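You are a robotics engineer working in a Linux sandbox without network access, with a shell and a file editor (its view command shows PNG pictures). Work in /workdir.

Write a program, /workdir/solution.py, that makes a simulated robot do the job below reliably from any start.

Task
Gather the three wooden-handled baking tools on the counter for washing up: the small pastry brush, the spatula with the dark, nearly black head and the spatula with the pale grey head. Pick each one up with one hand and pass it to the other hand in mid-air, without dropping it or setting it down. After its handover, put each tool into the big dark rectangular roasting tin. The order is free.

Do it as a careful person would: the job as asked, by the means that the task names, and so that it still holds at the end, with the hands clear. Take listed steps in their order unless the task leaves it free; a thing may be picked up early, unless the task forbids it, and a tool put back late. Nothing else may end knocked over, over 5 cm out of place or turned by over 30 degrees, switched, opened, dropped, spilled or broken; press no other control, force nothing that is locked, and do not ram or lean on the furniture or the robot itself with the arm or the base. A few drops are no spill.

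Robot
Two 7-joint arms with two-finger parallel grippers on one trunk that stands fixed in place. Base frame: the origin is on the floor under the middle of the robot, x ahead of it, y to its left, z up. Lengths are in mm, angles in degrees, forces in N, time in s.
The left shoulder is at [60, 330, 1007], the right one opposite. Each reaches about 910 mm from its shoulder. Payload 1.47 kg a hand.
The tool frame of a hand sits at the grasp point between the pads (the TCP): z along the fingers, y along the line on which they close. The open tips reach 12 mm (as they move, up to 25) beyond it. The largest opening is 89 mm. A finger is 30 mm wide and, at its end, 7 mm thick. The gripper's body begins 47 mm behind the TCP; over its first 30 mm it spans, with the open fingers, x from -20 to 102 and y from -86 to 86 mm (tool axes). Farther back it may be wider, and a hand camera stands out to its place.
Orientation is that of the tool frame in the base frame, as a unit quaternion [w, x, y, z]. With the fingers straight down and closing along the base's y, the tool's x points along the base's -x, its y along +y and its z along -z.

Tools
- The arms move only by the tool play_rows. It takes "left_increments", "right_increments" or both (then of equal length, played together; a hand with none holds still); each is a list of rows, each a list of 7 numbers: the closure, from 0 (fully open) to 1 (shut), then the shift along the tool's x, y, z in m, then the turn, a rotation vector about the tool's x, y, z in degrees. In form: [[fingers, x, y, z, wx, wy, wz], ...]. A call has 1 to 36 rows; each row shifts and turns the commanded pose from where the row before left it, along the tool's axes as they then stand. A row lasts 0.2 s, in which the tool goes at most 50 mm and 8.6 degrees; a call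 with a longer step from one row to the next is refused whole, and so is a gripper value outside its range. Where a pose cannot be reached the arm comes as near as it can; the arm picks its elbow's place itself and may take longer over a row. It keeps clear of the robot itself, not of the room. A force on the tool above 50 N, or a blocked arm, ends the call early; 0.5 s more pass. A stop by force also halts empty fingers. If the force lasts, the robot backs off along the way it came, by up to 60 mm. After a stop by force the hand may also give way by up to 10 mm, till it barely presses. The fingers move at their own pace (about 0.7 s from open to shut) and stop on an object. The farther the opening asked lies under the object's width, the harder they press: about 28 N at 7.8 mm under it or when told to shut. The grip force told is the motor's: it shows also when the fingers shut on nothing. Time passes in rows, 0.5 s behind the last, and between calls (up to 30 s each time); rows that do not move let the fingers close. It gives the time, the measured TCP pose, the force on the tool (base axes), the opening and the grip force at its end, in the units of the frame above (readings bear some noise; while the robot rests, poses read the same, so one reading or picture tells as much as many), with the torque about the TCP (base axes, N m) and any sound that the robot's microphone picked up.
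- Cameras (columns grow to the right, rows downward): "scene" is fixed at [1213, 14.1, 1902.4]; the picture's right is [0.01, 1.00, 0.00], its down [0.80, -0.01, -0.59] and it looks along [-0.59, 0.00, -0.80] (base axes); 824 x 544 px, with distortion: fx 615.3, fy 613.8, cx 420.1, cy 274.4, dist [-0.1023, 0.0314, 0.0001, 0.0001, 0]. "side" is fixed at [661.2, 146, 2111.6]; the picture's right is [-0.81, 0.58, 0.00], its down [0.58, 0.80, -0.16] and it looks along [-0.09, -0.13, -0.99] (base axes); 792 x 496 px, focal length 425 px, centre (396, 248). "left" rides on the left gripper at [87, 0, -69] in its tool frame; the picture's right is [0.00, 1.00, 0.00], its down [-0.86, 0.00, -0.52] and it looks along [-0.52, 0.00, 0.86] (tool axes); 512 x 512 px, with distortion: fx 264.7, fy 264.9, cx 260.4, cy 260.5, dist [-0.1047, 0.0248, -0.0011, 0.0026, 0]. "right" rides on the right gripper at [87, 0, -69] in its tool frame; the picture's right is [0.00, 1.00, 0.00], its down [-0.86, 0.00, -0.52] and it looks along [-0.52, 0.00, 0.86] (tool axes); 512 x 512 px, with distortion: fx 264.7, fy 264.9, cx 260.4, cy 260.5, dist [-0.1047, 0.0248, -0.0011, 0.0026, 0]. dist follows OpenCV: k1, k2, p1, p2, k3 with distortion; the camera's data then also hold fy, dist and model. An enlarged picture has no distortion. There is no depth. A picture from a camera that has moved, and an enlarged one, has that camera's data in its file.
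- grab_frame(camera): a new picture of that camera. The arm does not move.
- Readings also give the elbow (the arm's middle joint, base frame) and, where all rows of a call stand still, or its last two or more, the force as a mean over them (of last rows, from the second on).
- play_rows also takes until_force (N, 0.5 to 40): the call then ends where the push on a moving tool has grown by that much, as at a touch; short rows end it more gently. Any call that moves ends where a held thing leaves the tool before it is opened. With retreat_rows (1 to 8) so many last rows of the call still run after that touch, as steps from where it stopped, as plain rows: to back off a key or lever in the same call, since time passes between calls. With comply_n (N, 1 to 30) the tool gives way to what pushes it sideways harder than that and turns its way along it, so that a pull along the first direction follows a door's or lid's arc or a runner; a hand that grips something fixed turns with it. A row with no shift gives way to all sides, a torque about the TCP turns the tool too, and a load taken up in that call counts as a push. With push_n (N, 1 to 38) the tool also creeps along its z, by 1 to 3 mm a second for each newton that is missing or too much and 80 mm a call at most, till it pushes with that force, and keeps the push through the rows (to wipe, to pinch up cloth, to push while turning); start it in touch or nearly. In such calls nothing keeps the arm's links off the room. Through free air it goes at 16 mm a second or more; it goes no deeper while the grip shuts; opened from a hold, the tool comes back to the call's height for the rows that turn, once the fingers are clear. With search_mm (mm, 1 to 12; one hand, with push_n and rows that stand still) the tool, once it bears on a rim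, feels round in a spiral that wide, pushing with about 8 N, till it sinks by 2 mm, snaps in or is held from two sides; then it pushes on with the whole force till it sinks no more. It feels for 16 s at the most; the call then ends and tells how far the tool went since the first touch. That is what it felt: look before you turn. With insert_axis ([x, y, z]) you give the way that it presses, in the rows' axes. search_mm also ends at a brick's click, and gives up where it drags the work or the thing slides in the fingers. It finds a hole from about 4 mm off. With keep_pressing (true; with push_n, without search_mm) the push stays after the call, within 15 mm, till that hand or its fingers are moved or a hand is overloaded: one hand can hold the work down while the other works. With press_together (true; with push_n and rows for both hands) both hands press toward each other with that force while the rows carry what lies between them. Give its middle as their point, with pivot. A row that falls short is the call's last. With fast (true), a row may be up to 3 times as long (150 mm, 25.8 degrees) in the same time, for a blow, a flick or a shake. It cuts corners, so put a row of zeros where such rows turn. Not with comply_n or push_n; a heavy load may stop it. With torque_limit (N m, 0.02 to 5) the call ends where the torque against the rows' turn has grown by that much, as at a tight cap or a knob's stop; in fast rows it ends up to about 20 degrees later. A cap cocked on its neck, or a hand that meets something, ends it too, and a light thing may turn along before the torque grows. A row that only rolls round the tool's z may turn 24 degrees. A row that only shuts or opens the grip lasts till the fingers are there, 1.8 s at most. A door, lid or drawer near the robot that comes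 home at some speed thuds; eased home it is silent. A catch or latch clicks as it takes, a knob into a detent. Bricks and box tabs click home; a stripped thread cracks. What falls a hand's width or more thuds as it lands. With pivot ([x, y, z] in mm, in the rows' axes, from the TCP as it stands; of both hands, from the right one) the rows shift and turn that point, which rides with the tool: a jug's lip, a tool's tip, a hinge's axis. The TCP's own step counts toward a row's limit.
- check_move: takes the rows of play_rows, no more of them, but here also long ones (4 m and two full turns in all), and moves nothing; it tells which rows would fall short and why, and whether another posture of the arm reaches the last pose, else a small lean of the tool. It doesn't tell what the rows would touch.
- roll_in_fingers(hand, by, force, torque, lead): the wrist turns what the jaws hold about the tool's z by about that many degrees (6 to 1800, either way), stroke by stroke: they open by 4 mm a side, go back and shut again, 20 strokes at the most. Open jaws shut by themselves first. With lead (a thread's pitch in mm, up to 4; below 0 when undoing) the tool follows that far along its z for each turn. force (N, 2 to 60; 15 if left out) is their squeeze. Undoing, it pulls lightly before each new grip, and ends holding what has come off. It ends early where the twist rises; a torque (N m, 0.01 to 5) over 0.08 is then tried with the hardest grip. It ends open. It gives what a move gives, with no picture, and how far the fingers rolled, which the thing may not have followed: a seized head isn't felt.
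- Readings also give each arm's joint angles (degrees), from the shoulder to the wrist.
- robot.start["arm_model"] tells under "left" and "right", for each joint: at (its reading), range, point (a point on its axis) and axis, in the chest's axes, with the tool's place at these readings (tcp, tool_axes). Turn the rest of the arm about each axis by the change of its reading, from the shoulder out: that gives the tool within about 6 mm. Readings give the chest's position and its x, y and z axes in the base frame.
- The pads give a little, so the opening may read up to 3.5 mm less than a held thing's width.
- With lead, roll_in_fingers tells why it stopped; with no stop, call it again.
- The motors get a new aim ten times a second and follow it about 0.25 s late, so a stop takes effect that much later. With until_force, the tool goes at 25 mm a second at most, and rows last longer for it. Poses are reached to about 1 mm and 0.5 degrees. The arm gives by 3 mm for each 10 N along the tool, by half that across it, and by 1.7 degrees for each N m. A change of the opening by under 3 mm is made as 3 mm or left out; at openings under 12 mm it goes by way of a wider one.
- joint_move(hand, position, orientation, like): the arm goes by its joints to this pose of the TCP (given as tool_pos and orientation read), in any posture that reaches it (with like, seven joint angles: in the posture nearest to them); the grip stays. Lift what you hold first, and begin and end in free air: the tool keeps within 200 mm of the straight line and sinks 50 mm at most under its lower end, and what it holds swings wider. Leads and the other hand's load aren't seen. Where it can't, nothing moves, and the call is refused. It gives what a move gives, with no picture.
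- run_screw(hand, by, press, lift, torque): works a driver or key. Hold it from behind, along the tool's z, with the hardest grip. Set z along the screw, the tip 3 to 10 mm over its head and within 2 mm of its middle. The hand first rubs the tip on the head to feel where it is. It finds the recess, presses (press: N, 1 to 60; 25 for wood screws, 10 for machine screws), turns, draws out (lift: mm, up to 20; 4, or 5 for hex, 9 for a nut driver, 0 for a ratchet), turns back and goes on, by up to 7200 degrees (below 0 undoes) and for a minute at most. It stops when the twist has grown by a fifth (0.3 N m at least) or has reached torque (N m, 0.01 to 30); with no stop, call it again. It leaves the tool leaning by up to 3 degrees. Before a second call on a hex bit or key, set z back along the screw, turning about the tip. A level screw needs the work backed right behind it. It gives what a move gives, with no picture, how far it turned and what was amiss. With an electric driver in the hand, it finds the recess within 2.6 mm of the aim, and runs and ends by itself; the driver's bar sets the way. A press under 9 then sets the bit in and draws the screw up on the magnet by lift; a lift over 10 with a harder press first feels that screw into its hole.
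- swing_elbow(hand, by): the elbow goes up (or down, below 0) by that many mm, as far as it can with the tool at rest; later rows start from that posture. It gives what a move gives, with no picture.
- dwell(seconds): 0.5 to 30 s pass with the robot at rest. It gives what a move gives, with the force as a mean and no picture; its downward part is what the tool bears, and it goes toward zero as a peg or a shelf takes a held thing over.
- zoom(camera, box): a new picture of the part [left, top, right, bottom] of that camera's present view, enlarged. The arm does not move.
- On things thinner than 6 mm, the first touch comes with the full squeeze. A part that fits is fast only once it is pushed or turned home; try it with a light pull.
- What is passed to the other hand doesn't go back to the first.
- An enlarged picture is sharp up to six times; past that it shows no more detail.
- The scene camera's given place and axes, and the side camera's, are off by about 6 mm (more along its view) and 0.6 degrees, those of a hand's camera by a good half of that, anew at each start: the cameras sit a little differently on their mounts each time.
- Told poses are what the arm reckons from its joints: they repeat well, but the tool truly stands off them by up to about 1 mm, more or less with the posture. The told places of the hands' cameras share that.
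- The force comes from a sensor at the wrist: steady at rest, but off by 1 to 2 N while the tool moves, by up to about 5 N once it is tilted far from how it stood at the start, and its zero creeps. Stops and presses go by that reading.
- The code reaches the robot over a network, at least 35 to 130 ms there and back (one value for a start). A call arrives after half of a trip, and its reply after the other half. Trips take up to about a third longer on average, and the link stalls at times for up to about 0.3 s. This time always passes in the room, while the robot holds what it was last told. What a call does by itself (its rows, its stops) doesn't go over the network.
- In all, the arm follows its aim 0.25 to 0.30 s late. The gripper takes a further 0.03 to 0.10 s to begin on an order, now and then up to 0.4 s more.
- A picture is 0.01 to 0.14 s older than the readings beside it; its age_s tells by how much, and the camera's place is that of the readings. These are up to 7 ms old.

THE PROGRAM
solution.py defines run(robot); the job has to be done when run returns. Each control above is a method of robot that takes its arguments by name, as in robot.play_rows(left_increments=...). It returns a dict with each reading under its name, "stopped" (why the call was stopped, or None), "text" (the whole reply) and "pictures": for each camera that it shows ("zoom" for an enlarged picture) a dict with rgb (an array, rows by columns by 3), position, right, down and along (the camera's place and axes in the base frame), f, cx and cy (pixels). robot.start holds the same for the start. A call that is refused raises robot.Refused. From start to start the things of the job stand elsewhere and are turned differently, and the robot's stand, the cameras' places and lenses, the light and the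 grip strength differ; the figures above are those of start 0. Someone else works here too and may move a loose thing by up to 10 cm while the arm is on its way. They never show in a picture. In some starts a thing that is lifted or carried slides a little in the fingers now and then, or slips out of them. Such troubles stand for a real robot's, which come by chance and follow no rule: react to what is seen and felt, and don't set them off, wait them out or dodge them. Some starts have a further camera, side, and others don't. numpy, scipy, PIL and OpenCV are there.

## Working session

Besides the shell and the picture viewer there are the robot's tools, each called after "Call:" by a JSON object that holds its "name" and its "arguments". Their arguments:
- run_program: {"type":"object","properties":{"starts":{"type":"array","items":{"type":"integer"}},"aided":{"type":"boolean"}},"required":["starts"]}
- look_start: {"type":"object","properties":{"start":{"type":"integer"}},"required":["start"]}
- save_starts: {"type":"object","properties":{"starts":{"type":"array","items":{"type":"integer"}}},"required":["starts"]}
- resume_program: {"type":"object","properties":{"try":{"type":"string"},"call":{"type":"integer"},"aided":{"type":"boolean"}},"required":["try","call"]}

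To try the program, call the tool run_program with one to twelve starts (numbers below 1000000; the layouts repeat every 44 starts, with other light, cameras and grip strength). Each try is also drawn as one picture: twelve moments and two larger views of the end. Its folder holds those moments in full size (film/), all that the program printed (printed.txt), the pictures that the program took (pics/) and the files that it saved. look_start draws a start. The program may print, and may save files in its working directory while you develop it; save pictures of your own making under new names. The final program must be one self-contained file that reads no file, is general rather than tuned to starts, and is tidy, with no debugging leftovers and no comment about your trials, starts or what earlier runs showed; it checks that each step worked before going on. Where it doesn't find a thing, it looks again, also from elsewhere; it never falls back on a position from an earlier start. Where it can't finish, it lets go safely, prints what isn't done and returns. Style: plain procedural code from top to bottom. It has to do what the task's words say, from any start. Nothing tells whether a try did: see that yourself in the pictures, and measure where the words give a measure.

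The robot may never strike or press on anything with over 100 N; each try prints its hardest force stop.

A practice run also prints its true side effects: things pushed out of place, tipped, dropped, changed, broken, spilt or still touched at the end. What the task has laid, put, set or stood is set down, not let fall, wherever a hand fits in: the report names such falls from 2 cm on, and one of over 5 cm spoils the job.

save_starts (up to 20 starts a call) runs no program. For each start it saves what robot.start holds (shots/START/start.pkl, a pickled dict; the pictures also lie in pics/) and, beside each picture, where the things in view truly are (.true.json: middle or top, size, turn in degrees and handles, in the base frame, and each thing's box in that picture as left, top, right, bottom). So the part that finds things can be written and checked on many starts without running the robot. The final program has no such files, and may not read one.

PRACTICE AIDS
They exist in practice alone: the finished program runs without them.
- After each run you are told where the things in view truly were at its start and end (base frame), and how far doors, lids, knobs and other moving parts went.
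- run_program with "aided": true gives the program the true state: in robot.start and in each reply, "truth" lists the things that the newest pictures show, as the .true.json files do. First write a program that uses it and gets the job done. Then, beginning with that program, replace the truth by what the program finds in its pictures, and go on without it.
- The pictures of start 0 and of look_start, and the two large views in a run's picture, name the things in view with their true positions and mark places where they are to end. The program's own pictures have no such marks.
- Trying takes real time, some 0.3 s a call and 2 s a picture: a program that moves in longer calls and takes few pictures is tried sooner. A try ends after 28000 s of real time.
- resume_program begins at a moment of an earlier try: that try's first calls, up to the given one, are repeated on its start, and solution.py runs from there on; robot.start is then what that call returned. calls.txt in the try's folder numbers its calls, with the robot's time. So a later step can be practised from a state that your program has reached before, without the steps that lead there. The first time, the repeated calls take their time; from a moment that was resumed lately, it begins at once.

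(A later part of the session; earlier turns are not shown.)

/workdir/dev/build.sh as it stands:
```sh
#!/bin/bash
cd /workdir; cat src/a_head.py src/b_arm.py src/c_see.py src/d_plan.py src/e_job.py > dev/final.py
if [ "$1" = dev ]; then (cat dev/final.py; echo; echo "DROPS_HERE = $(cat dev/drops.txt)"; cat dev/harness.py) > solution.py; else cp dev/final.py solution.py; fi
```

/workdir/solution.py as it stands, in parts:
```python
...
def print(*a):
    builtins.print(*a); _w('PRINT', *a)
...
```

View /workdir/runs/019_start102/film.png

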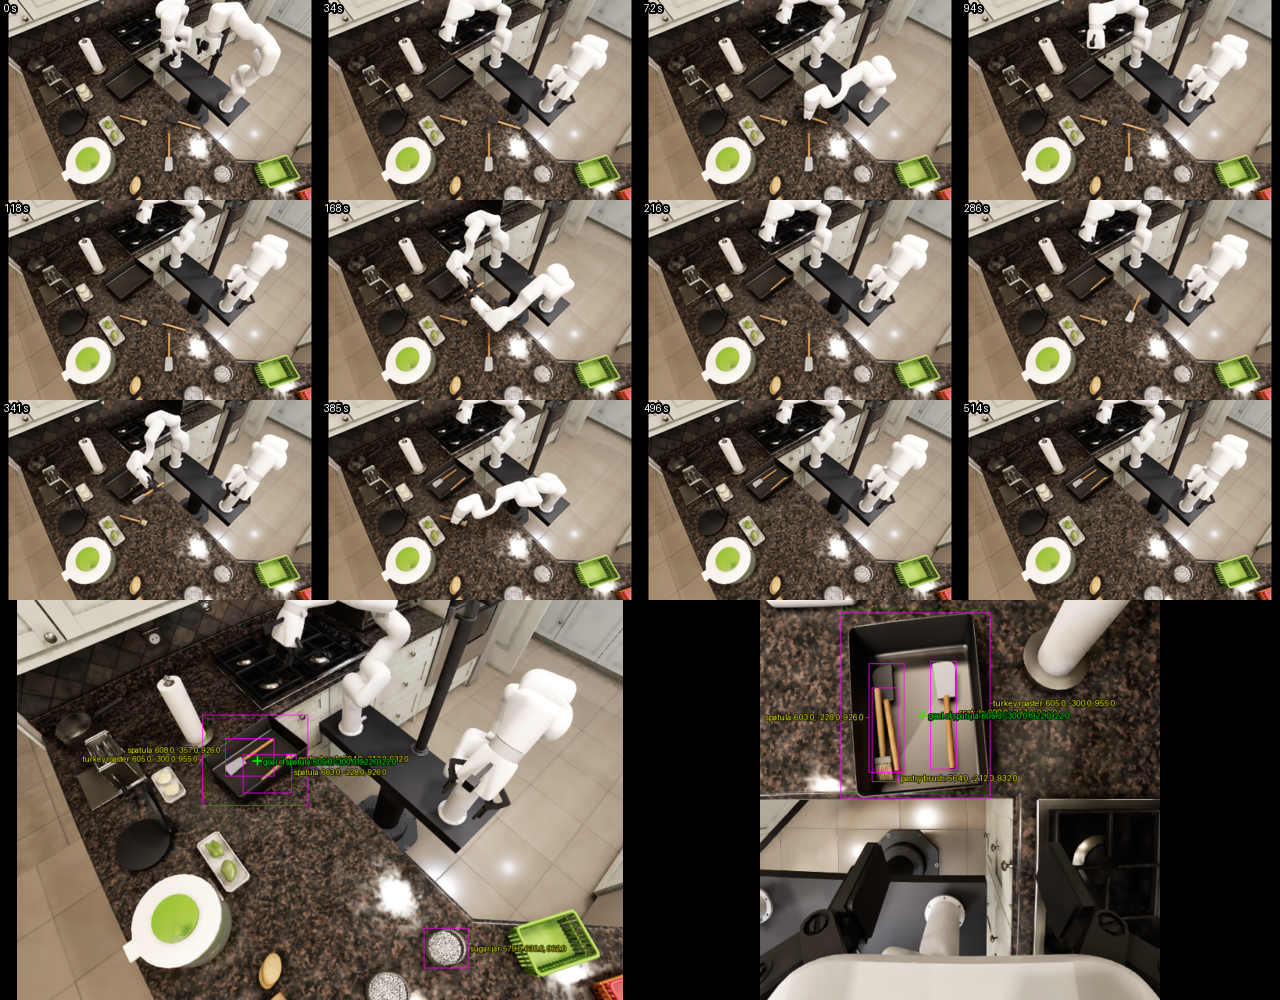

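```bash
cd /workdir && tail -60 runs/019_start102/log.txt | cut -c1-260; ls runs/019_start102/data | tail -50; cat dev/show.py; cat dev/passes.py
```

```text
237 PIC 56 right survey counter 914.9 tin [607.0, -297.0, 5.0]
238 436.6 r find_things>survey>travel [520, -300, 1265] F [0.6, -0.2, 0.0] w 88.9 88.9 q [18, -9, 1, 86, -30, 90, 66]   
239 PIC 57 right survey counter 914.9 tin [607.0, -297.0, 5.0]
240 439.5 r find_things>survey>travel [560, -170, 1265] F [-0.3, -0.7, -0.6] w 88.9 88.9 q [15, -7, -4, 87, 18, 72, -36]   
241 PIC 58 right survey counter 914.9 tin [607.0, -297.0, 5.0]
242 441.4 r find_things>survey>rest>travel [380, -390, 1265] F [0.1, -0.4, -0.5] w 88.5 88.9 q [-15, -43, -1, 114, 8, 80, -15]   
243 443.4 l find_things>survey>travel [480, 260, 1265] F [-0.3, 0.1, 0.0] w 88.9 88.9 q [5, 4, 5, 60, 0, 115, 10]   
244 PIC 59 left survey counter 914.9 tin [607.0, -297.0, 5.0]
245 445.5 l find_things>survey>travel [519, 300, 1265] F [-0.3, -0.1, 0.2] w 88.9 88.9 q [17, -9, 2, 87, -30, 90, 66]   
246 PIC 60 left survey counter 914.9 tin [607.0, -297.0, 5.0]
247 448.5 l find_things>survey>travel [560, 170, 1265] F [-0.2, 0.5, -0.4] w 88.9 88.9 q [15, -7, -4, 87, 18, 72, -36]   
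248 PIC 61 left survey counter 914.9 tin [607.0, -297.0, 5.0]
249 450.3 l find_things>survey>rest>travel [380, 390, 1264] F [-0.6, 0.3, -0.6] w 88.9 88.9 q [-15, -43, -1, 114, 8, 80, -16]   
   = find_tin 0.49 [605.9, -298.3, 5.0]
250 456.7 r find_things>survey>look_over_tin>travel [571, -300, 1264] F [0.3, -0.3, -0.3] w 88.9 88.9 q [3, -13, 1, 94, 0, 66, 0]   
251 PIC 62 right lookovertin counter 914.9 tin [606.0, -298.0, 5.0]
   = find_tin 1.01 [605.8, -296.3, 4.0]
252 458.6 r find_things>survey>look_over_tin>rest>travel [380, -390, 1265] F [0.3, -0.3, -0.4] w 88.9 88.9 q [-15, -43, -1, 114, 8, 80, -15]   
253 PIC 63 scene lookovertin counter 914.9 tin [606.0, -296.0, 4.0]
   = find_tin 0.93 [616.4, -276.5, 5.0]
   = identify 1 bars; None | spatula [570, -360, 922] 5 sc 4.8 cov 1.00 pale 0.7 | None
254 465.7 r find_things>survey>travel [480, -259, 1265] F [0.5, -0.4, -0.2] w 88.9 88.9 q [7, 4, 2, 61, 0, 115, 10]   
255 PIC 64 right survey counter 914.9 tin [606.0, -296.0, 4.0]
256 467.8 r find_things>survey>travel [520, -300, 1265] F [0.3, -0.2, -0.1] w 88.9 88.9 q [18, -9, 2, 87, -30, 90, 66]   
257 PIC 65 right survey counter 914.9 tin [606.0, -296.0, 4.0]
258 470.7 r find_things>survey>travel [560, -170, 1265] F [0.0, -0.4, -0.6] w 88.9 88.9 q [13, -7, -3, 87, 18, 73, -36]   
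259 PIC 66 right survey counter 914.9 tin [606.0, -296.0, 4.0]
260 472.6 r find_things>survey>travel [400, -420, 1265] F [0.2, -0.3, 0.0] w 88.9 88.9 q [-12, -41, 0, 115, -4, 73, 8]   
261 PIC 67 right survey counter 914.9 tin [606.0, -296.0, 4.0]
262 474.9 r find_things>survey>travel [600, -300, 1265] F [0.6, -0.9, -0.5] w 88.9 88.9 q [4, -16, 0, 105, -4, 46, 6]   
263 PIC 68 right survey counter 914.9 tin [606.0, -296.0, 4.0]
264 477.5 r find_things>survey>travel [440, -60, 1265] F [0.0, -0.4, -0.2] w 88.9 88.9 q [37, -9, 2, 84, -6, 87, 18]   
265 PIC 69 right survey counter 914.9 tin [606.0, -296.0, 4.0]
266 480.3 r find_things>survey>rest>travel [381, -390, 1266] F [0.3, -0.1, -0.4] w 88.9 88.9 q [-15, -42, -1, 114, 8, 80, -15]   
267 482.2 l find_things>survey>travel [480, 260, 1266] F [-0.5, 0.2, -0.1] w 88.5 88.9 q [5, 4, 4, 61, 0, 115, 10]   
268 PIC 70 left survey counter 914.9 tin [606.0, -296.0, 4.0]
269 484.2 l find_things>survey>travel [520, 299, 1266] F [-0.5, 0.0, -0.3] w 88.9 88.9 q [17, -9, 2, 86, -30, 90, 66]   
270 PIC 71 left survey counter 914.9 tin [606.0, -296.0, 4.0]
271 487.2 l find_things>survey>travel [559, 170, 1265] F [-0.2, 0.8, -0.4] w 88.5 88.9 q [12, -7, -2, 87, 19, 73, -36]   
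272 PIC 72 left survey counter 914.9 tin [606.0, -296.0, 4.0]
273 489.1 l find_things>survey>travel [400, 420, 1265] F [-0.1, 0.5, 0.2] w 88.9 88.9 q [-12, -41, 0, 115, -4, 74, 8]   
274 PIC 73 left survey counter 914.9 tin [606.0, -296.0, 4.0]
275 490.7 l find_things>survey>travel [600, 300, 1265] F [-0.5, 0.9, 0.0] w 88.9 88.9 q [4, -16, 1, 105, -4, 46, 6]   
276 PIC 74 left survey counter 914.9 tin [606.0, -296.0, 4.0]
277 493.3 l find_things>survey>travel [441, 61, 1265] F [-0.4, 0.4, 0.3] w 88.9 88.9 q [37, -9, 1, 83, -6, 87, 18]   
278 PIC 75 left survey counter 914.9 tin [606.0, -296.0, 4.0]
279 496.1 l find_things>survey>rest>travel [380, 390, 1265] F [0.0, 0.8, -0.2] w 88.9 88.9 q [-15, -43, 0, 114, 8, 80, -15]   
280 PIC 76 scene survey counter 914.9 tin [606.0, -296.0, 4.0]
281 PIC 77 side survey counter 914.9 tin [606.0, -296.0, 4.0]
   = find_tin 0.42 [604.9, -298.4, 5.0]
282 511.6 r find_things>survey>look_over_tin>travel [571, -300, 1265] F [0.0, -1.0, 0.0] w 88.9 88.9 q [3, -13, 0, 94, 0, 66, 0]   
283 PIC 78 right lookovertin counter 914.9 tin [605.0, -298.0, 5.0]
   = find_tin 0.99 [605.8, -296.3, 4.0]
284 513.5 r find_things>survey>look_over_tin>rest>travel [380, -390, 1265] F [0.0, -0.1, -0.1] w 88.5 88.9 q [-15, -43, 0, 114, 8, 80, -15]   
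285 PIC 79 scene lookovertin counter 914.9 tin [606.0, -296.0, 4.0]
   = find_tin 0.92 [616.4, -276.5, 5.0]
   = identify 2 bars; spatula [565, -226, 922] 9 sc 2.6 cov 0.97 pale -1.0 | spatula [569, -359, 922] 5 sc 4.8 cov 1.00 pale 1.0 | None
PRINT The dark spatula was passed to the right hand and lies in the tin.
PRINT The pale spatula was passed to the right hand and lies in the tin.
PRINT Not done: the pastry brush wasn't found.
030_left_survey.pkl
031_left_survey.pkl
032_right_lookovertin.pkl
033_scene_lookovertin.pkl
034_left_lookfor.pkl
035_left_stillinplace.pkl
036_right_survey.pkl
037_right_survey.pkl
038_right_survey.pkl
039_left_survey.pkl
040_left_survey.pkl
041_left_survey.pkl
042_right_lookovertin.pkl
043_scene_lookovertin.pkl
044_left_lookfor.pkl
045_left_stillinplace.pkl
046_right_measureheld.pkl
047_right_measureheld.pkl
048_scene_tinhasmoved.pkl
049_scene_tinhasmoved.pkl
050_right_lookovertin.pkl
051_scene_lookovertin.pkl
052_left_lookfor.pkl
053_left_stillinplace.pkl
054_right_measureheld.pkl
055_right_measureheld.pkl
056_right_survey.pkl
057_right_survey.pkl
058_right_survey.pkl
059_left_survey.pkl
060_left_survey.pkl
061_left_survey.pkl
062_right_lookovertin.pkl
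063_scene_lookovertin.pkl
064_right_survey.pkl
065_right_survey.pkl
066_right_survey.pkl
067_right_survey.pkl
068_right_survey.pkl
069_right_survey.pkl
070_left_survey.pkl
071_left_survey.pkl
072_left_survey.pkl
073_left_survey.pkl
074_left_survey.pkl
075_left_survey.pkl
076_scene_survey.pkl
077_side_survey.pkl
078_right_lookovertin.pkl
079_scene_lookovertin.pkl
from vt import *
cols,size=int(sys.argv[1]),int(sys.argv[2]); ims=[]
for pat in sys.argv[3:]:
    for d in load(pat):
        rig,p=relook(d); ims.append(draw(p,[held_tool(rig)] if rig.holder else [],size,short(d),rig.tin))
mont(ims,cols)
import cv2,numpy as np,glob,sys
rows=[]
for d in sys.argv[1:]:
    f=sorted(glob.glob(d+'/pics/*_right.png'))[1:]
    ims=[cv2.resize(cv2.imread(x),(150,150),interpolation=cv2.INTER_AREA) for i,x in enumerate(f[4:]) if i%4 in (1,2)]
    if len(f)!=16: print(d,len(f))
    ims=(ims+[ims[0]*0]*6)[:6]; cv2.putText(ims[0],d.split('start')[-1],(3,145),0,0.7,(0,0,255),2); rows.append(np.hstack(ims))
if len(rows)%2: rows.append(rows[0]*0)
cv2.imwrite('viz/passes.png',np.vstack([np.hstack([a,a[:,:8]*0,b]) for a,b in zip(rows[::2],rows[1::2])]))
```

```bash
cd /workdir && dev/build.sh && cmp solution.py dev/final.py && awk 'length>120' solution.py | wc -l && wc -l solution.py && grep -n "truth\|open(\|pickle\|_DROPS\|harness" solution.py; python3 - <<'E'
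import ast,re
s=open('/workdir/solution.py').read(); t=ast.parse(s)
names=[n.name for n in t.body if isinstance(n,(ast.FunctionDef,ast.ClassDef))]
for n in t.body:
    if isinstance(n,ast.Assign):
        names+=[x.id for tg in n.targets for x in ast.walk(tg) if isinstance(x,ast.Name)]
    if isinstance(n,(ast.Import,ast.ImportFrom)): names+=[a.asname or a.name for a in n.names]
print([n for n in names if len(re.findall(r'\b'+n+r'\b',s))<2])
for f in t.body:
    if isinstance(f,ast.FunctionDef):
        loads={x.id for x in ast.walk(f) if isinstance(x,ast.Name) and isinstance(x.ctx,ast.Load)}
        st={x.id for x in ast.walk(f) if isinstance(x,ast.Name) and isinstance(x.ctx,ast.Store)}|{a.arg for a in f.args.args}
        if st-loads-{'_'}: print(f.name,st-loads)
E
python3 -m pyflakes solution.py 2>&1 | head; cp solution.py dev/final_020.py
```

```text
0
1042 solution.py
['run']
python3.13: No module named pyflakes
```

Call:
{"name": "run_program", "arguments": {"starts": [4401,4404,4407,4410,4413,4416,4419,4422,4425,4428,4431,4442]}}

```text
start 4401: the program ran to its end; ended at 262 s after 153 calls; force stops 0; side effects: none; picture: runs/020_start4401/film.png
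truly, at the start (base frame, mm): pastry brush middle [645.0, -20.0, 923.0], turned -90.0 degrees; turkey roaster middle [675.0, -264.0, 955.0], turned 178.0 degrees; spatula middle [656.0, 186.0, 922.0], turned 19.0 degrees; spatula middle [518.0, 443.0, 922.0], turned 173.0 degrees
truly, at the end (base frame, mm): pastry brush middle [680.0, -273.0, 927.0], turned -2.0 degrees; turkey roaster middle [675.0, -264.0, 955.0], turned 178.0 degrees; spatula middle [672.0, -324.0, 926.0], turned -2.0 degrees; spatula middle [675.0, -218.0, 926.0], turned 178.0 degrees; sugar jar middle [579.0, 630.0, 962.0], turned 180.0 degrees
truly, parts that move: tortilla press lid turns from 0 (shut) to 100 (open) degrees: 100 at the start, 100 to 100 on the way, 100 at the end; salad spinner crank turns from 0 (shut) to 360 (open) degrees: -0 at the start, -0 to -0 on the way, -0 at the end; salad spinner lid turns from 0 (shut) to 100 (open) degrees: -0 at the start, -0 to -0 on the way, -0 at the end; spinner basket turns from 0 (shut) to 360 (open) degrees: -0 at the start, -0 to -0 on the way, -0 at the end
The dark spatula was passed to the right hand and lies in the tin.
The pale spatula was passed to the right hand and lies in the tin.
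The pastry brush was passed to the right hand and lies in the tin.

start 4404: the program ran to its end; ended at 281 s after 156 calls; force stops 0; side effects: none; picture: runs/020_start4404/film.png
truly, at the start (base frame, mm): pastry brush middle [800.0, 116.0, 923.0], turned 95.0 degrees; turkey roaster middle [530.0, -148.0, 955.0], turned 135.0 degrees; spatula middle [509.0, 367.0, 922.0], turned 146.0 degrees; spatula middle [733.0, 439.0, 922.0], turned 105.0 degrees
truly, at the end (base frame, mm): pastry brush middle [550.0, -165.0, 927.0], turned -45.0 degrees; turkey roaster middle [530.0, -148.0, 955.0], turned 135.0 degrees; spatula middle [494.0, -182.0, 926.0], turned 135.0 degrees; spatula middle [562.0, -113.0, 926.0], turned 135.0 degrees; paper towel roll middle [685.0, -548.0, 1077.0], turned -180.0 degrees
truly, parts that move: nut cracker lever turns from -60 (shut) to 0 (open) degrees: -60 at the start, -60 to -60 on the way, -60 at the end; tortilla press lid turns from 0 (shut) to 100 (open) degrees: 100 at the start, 100 to 100 on the way, 100 at the end; salad spinner crank turns from 0 (shut) to 360 (open) degrees: -0 at the start, -0 to -0 on the way, -0 at the end; salad spinner lid turns from 0 (shut) to 100 (open) degrees: -0 at the start, -0 to -0 on the way, -0 at the end; spinner basket turns from 0 (shut) to 360 (open) degrees: -0 at the start, -0 to -0 on the way, -0 at the end
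The dark spatula was passed to the right hand and lies in the tin.
The pale spatula was passed to the right hand and lies in the tin.
The pastry brush was passed to the right hand and lies in the tin.

start 4407: the program ran to its end; ended at 309 s after 185 calls; force stops 0; side effects: none; picture: runs/020_start4407/film.png
truly, at the start (base frame, mm): pastry brush middle [711.0, -39.0, 923.0], turned 116.0 degrees; turkey roaster middle [564.0, -375.0, 955.0], turned 178.0 degrees; spatula middle [451.0, 72.0, 922.0], turned 71.0 degrees; spatula middle [524.0, 374.0, 922.0], turned 112.0 degrees
truly, at the end (base frame, mm): pastry brush middle [583.0, -376.0, 927.0], turned 179.0 degrees; turkey roaster middle [564.0, -375.0, 955.0], turned 178.0 degrees; spatula middle [563.0, -328.0, 926.0], turned 178.0 degrees; spatula middle [560.0, -425.0, 926.0], turned 178.0 degrees; sugar jar middle [478.0, 580.0, 962.0], turned 180.0 degrees; paper towel roll middle [635.0, -648.0, 1077.0], turned -180.0 degrees
truly, parts that move: tortilla press lid turns from 0 (shut) to 100 (open) degrees: 100 at the start, 100 to 100 on the way, 100 at the end; salad spinner crank turns from 0 (shut) to 360 (open) degrees: -0 at the start, -0 to -0 on the way, -0 at the end; salad spinner lid turns from 0 (shut) to 100 (open) degrees: -0 at the start, -0 to -0 on the way, -0 at the end; spinner basket turns from 0 (shut) to 360 (open) degrees: -0 at the start, -0 to -0 on the way, -0 at the end
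Setback: the dark spatula isn't where it was.
The dark spatula was passed to the right hand and lies in the tin.
The pale spatula was passed to the right hand and lies in the tin.
The pastry brush was passed to the right hand and lies in the tin.

start 4410: the program ran to its end; ended at 264 s after 153 calls; force stops 0; side effects: none; picture: runs/020_start4410/film.png
truly, at the start (base frame, mm): pastry brush middle [795.0, 153.0, 923.0], turned 160.0 degrees; turkey roaster middle [619.0, -237.0, 955.0], turned -98.0 degrees; spatula middle [652.0, 160.0, 922.0], turned -90.0 degrees; spatula middle [516.0, 201.0, 922.0], turned 126.0 degrees
truly, at the end (base frame, mm): pastry brush middle [615.0, -263.0, 927.0], turned -97.0 degrees; turkey roaster middle [619.0, -237.0, 955.0], turned -98.0 degrees; spatula middle [572.0, -231.0, 926.0], turned 83.0 degrees; spatula middle [670.0, -242.0, 926.0], turned -96.0 degrees; paper towel roll middle [685.0, -548.0, 1077.0], turned 180.0 degrees
truly, parts that move: tortilla press lid turns from 0 (shut) to 100 (open) degrees: 100 at the start, 100 to 100 on the way, 100 at the end; salad spinner crank turns from 0 (shut) to 360 (open) degrees: -0 at the start, -0 to -0 on the way, -0 at the end; salad spinner lid turns from 0 (shut) to 100 (open) degrees: -0 at the start, -0 to -0 on the way, -0 at the end; spinner basket turns from 0 (shut) to 360 (open) degrees: -0 at the start, -0 to -0 on the way, -0 at the end
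The dark spatula was passed to the right hand and lies in the tin.
The pale spatula was passed to the right hand and lies in the tin.
The pastry brush was passed to the right hand and lies in the tin.

start 4413: the program ran to its end; ended at 250 s after 153 calls; force stops 0; side effects: none; picture: runs/020_start4413/film.png
truly, at the start (base frame, mm): pastry brush middle [720.0, 155.0, 923.0], turned 69.0 degrees; turkey roaster middle [550.0, -320.0, 955.0], turned -5.0 degrees; spatula middle [459.0, 47.0, 922.0], turned 131.0 degrees; spatula middle [609.0, 135.0, 922.0], turned -96.0 degrees
truly, at the end (base frame, mm): pastry brush middle [544.0, -310.0, 927.0], turned -5.0 degrees; turkey roaster middle [550.0, -320.0, 955.0], turned -5.0 degrees; spatula middle [543.0, -379.0, 926.0], turned 176.0 degrees; spatula middle [555.0, -251.0, 926.0], turned -6.0 degrees; paper towel roll middle [635.0, -598.0, 1077.0], turned 180.0 degrees; sugar jar middle [479.0, 630.0, 962.0], turned 180.0 degrees
truly, parts that move: tortilla press lid turns from 0 (shut) to 100 (open) degrees: 100 at the start, 100 to 100 on the way, 100 at the end; salad spinner crank turns from 0 (shut) to 360 (open) degrees: -0 at the start, -0 to -0 on the way, -0 at the end; salad spinner lid turns from 0 (shut) to 100 (open) degrees: -0 at the start, -0 to -0 on the way, -0 at the end; spinner basket turns from 0 (shut) to 360 (open) degrees: -0 at the start, -0 to -0 on the way, -0 at the end; nut cracker lever turns from -60 (shut) to 0 (open) degrees: -60 at the start, -60 to -60 on the way, -60 at the end
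The dark spatula was passed to the right hand and lies in the tin.
The pale spatula was passed to the right hand and lies in the tin.
The pastry brush was passed to the right hand and lies in the tin.

start 4416: the program ran to its end; ended at 265 s after 153 calls; force stops 0; side effects: none; picture: runs/020_start4416/film.png
truly, at the start (base frame, mm): pastry brush middle [696.0, 9.0, 923.0], turned -79.0 degrees; turkey roaster middle [622.0, -286.0, 955.0], turned -18.0 degrees; spatula middle [543.0, 131.0, 922.0], turned -80.0 degrees; spatula middle [740.0, 405.0, 922.0], turned 59.0 degrees
truly, at the end (base frame, mm): pastry brush middle [587.0, -273.0, 927.0], turned -18.0 degrees; turkey roaster middle [622.0, -286.0, 955.0], turned -18.0 degrees; spatula middle [608.0, -329.0, 926.0], turned -18.0 degrees; spatula middle [635.0, -238.0, 926.0], turned -17.0 degrees; paper towel roll middle [685.0, -548.0, 1077.0], turned 180.0 degrees
truly, parts that move: tortilla press lid turns from 0 (shut) to 100 (open) degrees: 100 at the start, 100 to 100 on the way, 100 at the end; nut cracker lever turns from -60 (shut) to 0 (open) degrees: -60 at the start, -60 to -60 on the way, -60 at the end; salad spinner crank turns from 0 (shut) to 360 (open) degrees: -0 at the start, -0 to -0 on the way, -0 at the end; salad spinner lid turns from 0 (shut) to 100 (open) degrees: -0 at the start, -0 to -0 on the way, -0 at the end; spinner basket turns from 0 (shut) to 360 (open) degrees: -0 at the start, -0 to -0 on the way, -0 at the end
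The dark spatula was passed to the right hand and lies in the tin.
The pale spatula was passed to the right hand and lies in the tin.
The pastry brush was passed to the right hand and lies in the tin.

start 4419: the program ran to its end; ended at 250 s after 153 calls; force stops 0; side effects: none; picture: runs/020_start4419/film.png
truly, at the start (base frame, mm): pastry brush middle [555.0, -116.0, 923.0], turned 3.0 degrees; turkey roaster middle [713.0, -371.0, 955.0], turned 95.0 degrees; spatula middle [524.0, 96.0, 922.0], turned 98.0 degrees; spatula middle [539.0, 400.0, 922.0], turned 173.0 degrees
truly, at the end (base frame, mm): pastry brush middle [719.0, -374.0, 927.0], turned 94.0 degrees; turkey roaster middle [713.0, -371.0, 955.0], turned 95.0 degrees; spatula middle [662.0, -370.0, 926.0], turned 94.0 degrees; spatula middle [770.0, -345.0, 926.0], turned 94.0 degrees; sugar jar middle [529.0, 580.0, 962.0], turned 180.0 degrees; paper towel roll middle [685.0, -648.0, 1077.0], turned 180.0 degrees
truly, parts that move: tortilla press lid turns from 0 (shut) to 100 (open) degrees: 100 at the start, 100 to 100 on the way, 100 at the end; back pasta roller turns from 0 (shut) to 360 (open) degrees: -0 at the start, -0 to -0 on the way, -0 at the end; pasta roller crank turns from 0 (shut) to 360 (open) degrees: -0 at the start, -0 to -0 on the way, -0 at the end
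The dark spatula was passed to the right hand and lies in the tin.
The pale spatula was passed to the right hand and lies in the tin.
The pastry brush was passed to the right hand and lies in the tin.

start 4422: the program ran to its end; ended at 267 s after 156 calls; force stops 0; side effects: none; picture: runs/020_start4422/film.png
truly, at the start (base frame, mm): pastry brush middle [513.0, 47.0, 923.0], turned -17.0 degrees; turkey roaster middle [578.0, -204.0, 955.0], turned 95.0 degrees; spatula middle [544.0, 239.0, 922.0], turned 169.0 degrees; spatula middle [802.0, 254.0, 922.0], turned 94.0 degrees
truly, at the end (base frame, mm): pastry brush middle [573.0, -165.0, 927.0], turned -86.0 degrees; turkey roaster middle [578.0, -204.0, 955.0], turned 95.0 degrees; spatula middle [532.0, -210.0, 926.0], turned -85.0 degrees; spatula middle [628.0, -199.0, 926.0], turned -86.0 degrees; sugar jar middle [529.0, 580.0, 962.0], turned 180.0 degrees; paper towel roll middle [685.0, -648.0, 1077.0], turned 180.0 degrees
truly, parts that move: nut cracker lever turns from -60 (shut) to 0 (open) degrees: -60 at the start, -60 to -60 on the way, -60 at the end; salad spinner lid turns from 0 (shut) to 100 (open) degrees: -0 at the start, -0 to -0 on the way, -0 at the end
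The dark spatula was passed to the right hand and lies in the tin.
The pale spatula was passed to the right hand and lies in the tin.
The pastry brush was passed to the right hand and lies in the tin.

start 4425: the program ran to its end; ended at 247 s after 153 calls; force stops 0; side effects: none; picture: runs/020_start4425/film.png
truly, at the start (base frame, mm): pastry brush middle [658.0, 33.0, 923.0], turned -108.0 degrees; turkey roaster middle [600.0, -354.0, 955.0], turned 180.0 degrees; spatula middle [423.0, 86.0, 922.0], turned 137.0 degrees; spatula middle [681.0, 342.0, 922.0], turned 41.0 degrees
truly, at the end (base frame, mm): pastry brush middle [625.0, -356.0, 927.0], turned 0.0 degrees; turkey roaster middle [600.0, -354.0, 955.0], turned 180.0 degrees; spatula middle [599.0, -303.0, 926.0], turned 180.0 degrees; spatula middle [601.0, -410.0, 926.0], turned 0.0 degrees; sugar jar middle [479.0, 580.0, 962.0], turned 180.0 degrees; paper towel roll middle [635.0, -648.0, 1077.0], turned 180.0 degrees
truly, parts that move: tortilla press lid turns from 0 (shut) to 100 (open) degrees: 100 at the start, 100 to 100 on the way, 100 at the end; nut cracker lever turns from -60 (shut) to 0 (open) degrees: -60 at the start, -60 to -60 on the way, -60 at the end; salad spinner crank turns from 0 (shut) to 360 (open) degrees: -0 at the start, -0 to -0 on the way, -0 at the end; salad spinner lid turns from 0 (shut) to 100 (open) degrees: -0 at the start, -0 to -0 on the way, -0 at the end; spinner basket turns from 0 (shut) to 360 (open) degrees: -0 at the start, -0 to -0 on the way, -0 at the end
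The dark spatula was passed to the right hand and lies in the tin.
The pale spatula was passed to the right hand and lies in the tin.
The pastry brush was passed to the right hand and lies in the tin.

start 4428: the program ran to its end; ended at 261 s after 156 calls; force stops 0; side effects: none; picture: runs/020_start4428/film.png
truly, at the start (base frame, mm): pastry brush middle [509.0, -37.0, 923.0], turned -162.0 degrees; turkey roaster middle [567.0, -328.0, 955.0], turned -177.0 degrees; spatula middle [729.0, 22.0, 922.0], turned -94.0 degrees; spatula middle [493.0, 165.0, 922.0], turned -103.0 degrees
truly, at the end (base frame, mm): pastry brush middle [569.0, -325.0, 927.0], turned -177.0 degrees; turkey roaster middle [567.0, -328.0, 955.0], turned -177.0 degrees; spatula middle [564.0, -262.0, 926.0], turned 2.0 degrees; spatula middle [569.0, -385.0, 926.0], turned 2.0 degrees; sugar jar middle [529.0, 580.0, 962.0], turned 180.0 degrees; paper towel roll middle [685.0, -648.0, 1077.0], turned 180.0 degrees
truly, parts that move: salad spinner crank turns from 0 (shut) to 360 (open) degrees: -0 at the start, -0 to -0 on the way, -0 at the end; salad spinner lid turns from 0 (shut) to 100 (open) degrees: -0 at the start, -0 to -0 on the way, -0 at the end; spinner basket turns from 0 (shut) to 360 (open) degrees: -0 at the start, -0 to -0 on the way, -0 at the end; tortilla press lid turns from 0 (shut) to 100 (open) degrees: 100 at the start, 100 to 100 on the way, 100 at the end
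The dark spatula was passed to the right hand and lies in the tin.
The pale spatula was passed to the right hand and lies in the tin.
The pastry brush was passed to the right hand and lies in the tin.

start 4431: the program ran to its end; ended at 261 s after 161 calls; force stops 0; side effects: none; picture: runs/020_start4431/film.png
truly, at the start (base frame, mm): pastry brush middle [675.0, -81.0, 923.0], turned -80.0 degrees; turkey roaster middle [629.0, -362.0, 955.0], turned 179.0 degrees; spatula middle [583.0, -49.0, 922.0], turned 90.0 degrees; spatula middle [653.0, 270.0, 922.0], turned 9.0 degrees
truly, at the end (base frame, mm): pastry brush middle [593.0, -368.0, 929.0], turned -2.0 degrees; turkey roaster middle [629.0, -362.0, 955.0], turned 179.0 degrees; spatula middle [629.0, -310.0, 926.0], turned 178.0 degrees; spatula middle [629.0, -408.0, 926.0], turned -1.0 degrees; sugar jar middle [579.0, 630.0, 962.0], turned 180.0 degrees
truly, parts that move: tortilla press lid turns from 0 (shut) to 100 (open) degrees: 100 at the start, 100 to 100 on the way, 100 at the end
The dark spatula was passed to the right hand and lies in the tin.
The pale spatula was passed to the right hand and lies in the tin.
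The pastry brush was passed to the right hand and lies in the tin.

start 4442: the program ran to its end; ended at 270 s after 164 calls; force stops 0; side effects: none; picture: runs/020_start4442/film.png
truly, at the start (base frame, mm): pastry brush middle [782.0, -127.0, 923.0], turned -22.0 degrees; turkey roaster middle [531.0, -382.0, 955.0], turned 2.0 degrees; spatula middle [570.0, 155.0, 922.0], turned -64.0 degrees; spatula middle [730.0, 389.0, 922.0], turned -1.0 degrees
truly, at the end (base frame, mm): pastry brush middle [528.0, -385.0, 927.0], turned 1.0 degrees; turkey roaster middle [531.0, -382.0, 955.0], turned 2.0 degrees; spatula middle [530.0, -331.0, 926.0], turned 2.0 degrees; spatula middle [535.0, -438.0, 926.0], turned 2.0 degrees; sugar jar middle [529.0, 580.0, 962.0], turned 180.0 degrees; paper towel roll middle [685.0, -648.0, 1077.0], turned 180.0 degrees
truly, parts that move: cutlery cabinet second drawer slides from 0 (shut) to 450 (open) mm: 0 at the start, 0 to 0 on the way, 0 at the end; nut cracker lever turns from -60 (shut) to 0 (open) degrees: -60 at the start, -60 to -60 on the way, -60 at the end; tortilla press lid turns from 0 (shut) to 100 (open) degrees: 100 at the start, 100 to 100 on the way, 100 at the end; spinner basket turns from 0 (shut) to 360 (open) degrees: -0 at the start, -0 to -0 on the way, -0 at the end
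The dark spatula was passed to the right hand and lies in the tin.
The pale spatula was passed to the right hand and lies in the tin.
The pastry brush was passed to the right hand and lies in the tin.
```

```bash
cd /workdir && python3 - <<'E'
import cv2,glob,numpy as np
ds=sorted(glob.glob('runs/020_start*'))
ims=[]
for d in ds:
    im=cv2.imread(d+'/film.png')[600:1000,760:1160].copy(); im=cv2.resize(im,(320,320),interpolation=cv2.INTER_AREA)
    cv2.putText(im,d.split('start')[-1],(3,312),0,0.8,(0,0,255),2); ims.append(im)
cv2.imwrite('viz/ends.png',np.vstack([np.hstack(ims[i:i+4]) for i in range(0,12,4)]))
for d in ds:
    print(d, len(glob.glob(d+'/pics/*_right.png')), len(glob.glob(d+'/pics/*_left.png')))
E
sed -n 1,60p runs/020_start4407/calls.txt | cut -c1-170; ls runs/020_start4407/pics | grep png
```

```text
runs/020_start4401 14 10
runs/020_start4404 14 10
runs/020_start4407 18 16
runs/020_start4410 14 10
runs/020_start4413 14 10
runs/020_start4416 14 10
runs/020_start4419 14 10
runs/020_start4422 14 10
runs/020_start4425 14 10
runs/020_start4428 14 10
runs/020_start4431 14 12
runs/020_start4442 14 13
1 3.8 s joint_move
2 3.8 s grab_frame
3 5.8 s joint_move
4 5.9 s grab_frame
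5 8.7 s joint_move
6 8.8 s grab_frame
7 10.6 s joint_move
8 14.4 s joint_move
9 14.5 s grab_frame
10 16.5 s joint_move
11 16.6 s grab_frame
12 19.5 s joint_move
13 19.6 s grab_frame
14 21.9 s joint_move
15 35.1 s joint_move
16 35.1 s grab_frame
17 36.9 s joint_move
18 37.0 s grab_frame
19 45.8 s joint_move
20 47.7 s joint_move
21 47.8 s grab_frame
22 48.9 s joint_move
23 50.2 s play_rows
24 54.1 s play_rows
25 54.2 s grab_frame
26 55.7 s play_rows
27 56.6 s joint_move
28 57.9 s play_rows
29 58.1 s grab_frame
30 59.9 s dwell
31 61.5 s play_rows
32 63.6 s joint_move
33 65.6 s joint_move
34 65.7 s grab_frame
35 67.6 s joint_move
36 67.7 s grab_frame
37 70.6 s joint_move
38 70.7 s grab_frame
39 72.2 s joint_move
40 74.1 s joint_move
41 74.2 s grab_frame
42 76.2 s joint_move
43 76.3 s grab_frame
44 79.1 s joint_move
45 79.2 s grab_frame
46 80.7 s joint_move
47 89.1 s joint_move
48 89.2 s grab_frame
49 91.0 s joint_move
50 91.1 s grab_frame
51 99.2 s joint_move
52 101.1 s joint_move
53 101.2 s grab_frame
54 102.4 s joint_move
55 103.6 s play_rows
56 107.6 s play_rows
57 107.7 s grab_frame
58 109.7 s play_rows
59 112.2 s play_rows
60 113.4 s play_rows
000_left.png
000_right.png
000_scene.png
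000_side.png
002_right.png
005_right.png
007_right.png
011_left.png
013_left.png
016_left.png
020_right.png
022_scene.png
026_left.png
031_left.png
035_left.png
042_right.png
044_right.png
046_right.png
050_left.png
053_left.png
055_left.png
059_right.png
061_scene.png
065_left.png
070_left.png
083_right.png
086_right.png
102_scene.png
105_scene.png
111_right.png
114_scene.png
117_left.png
122_left.png
134_right.png
137_right.png
153_scene.png
156_scene.png
162_right.png
164_scene.png
167_left.png
171_left.png
184_right.png
186_right.png
201_scene.png
204_scene.png
210_right.png
212_scene.png
```

View /workdir/viz/ends.png

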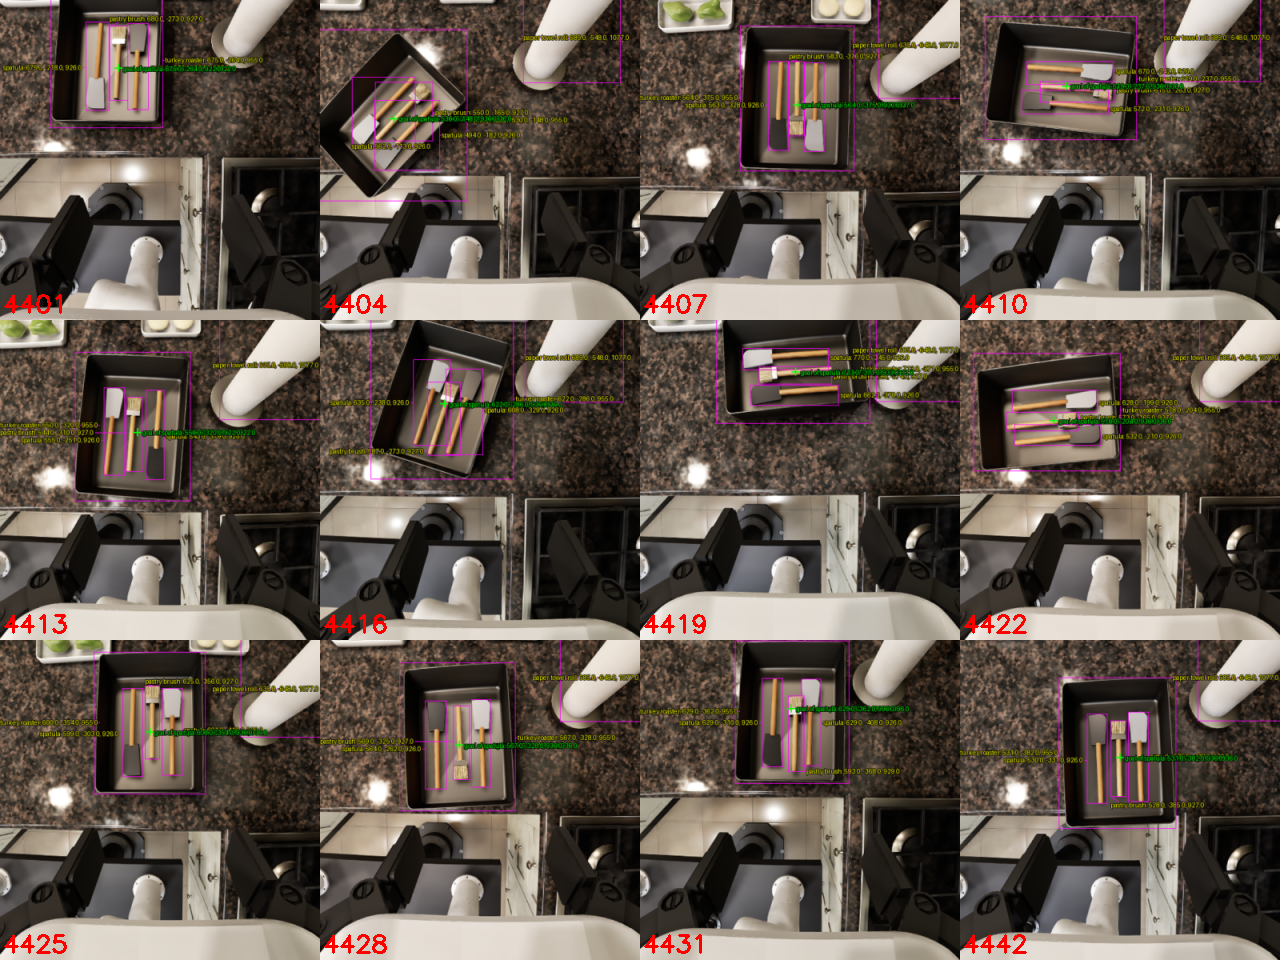

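```bash
cd /workdir && cat > dev/passes.py <<'E'
import cv2,numpy as np,glob,sys
rows=[]
for d in sys.argv[1:]:
    f=sorted(glob.glob(d+'/pics/*_right.png'))[-9:]
    ims=[cv2.resize(cv2.imread(x),(150,150),interpolation=cv2.INTER_AREA) for i,x in enumerate(f) if i%3 in (0,1)]
    ims=(ims+[ims[0]*0]*6)[:6]; cv2.putText(ims[0],d.split('start')[-1],(3,145),0,0.7,(0,0,255),2); rows.append(np.hstack(ims))
if len(rows)%2: rows.append(rows[0]*0)
cv2.imwrite('viz/passes.png',np.vstack([np.hstack([a,a[:,:8]*0,b]) for a,b in zip(rows[::2],rows[1::2])]))
E
python3 dev/passes.py runs/020_start*; python3 - <<'E'
import cv2,numpy as np
d='/workdir/runs/020_start4407/pics/'
ims=[cv2.resize(cv2.imread(d+n+'_left.png'),(400,400),interpolation=cv2.INTER_AREA) for n in ('026','031','035','065')]
cv2.imwrite('/workdir/viz/a.png',np.hstack(ims))
E
```

```text
(no output)
```

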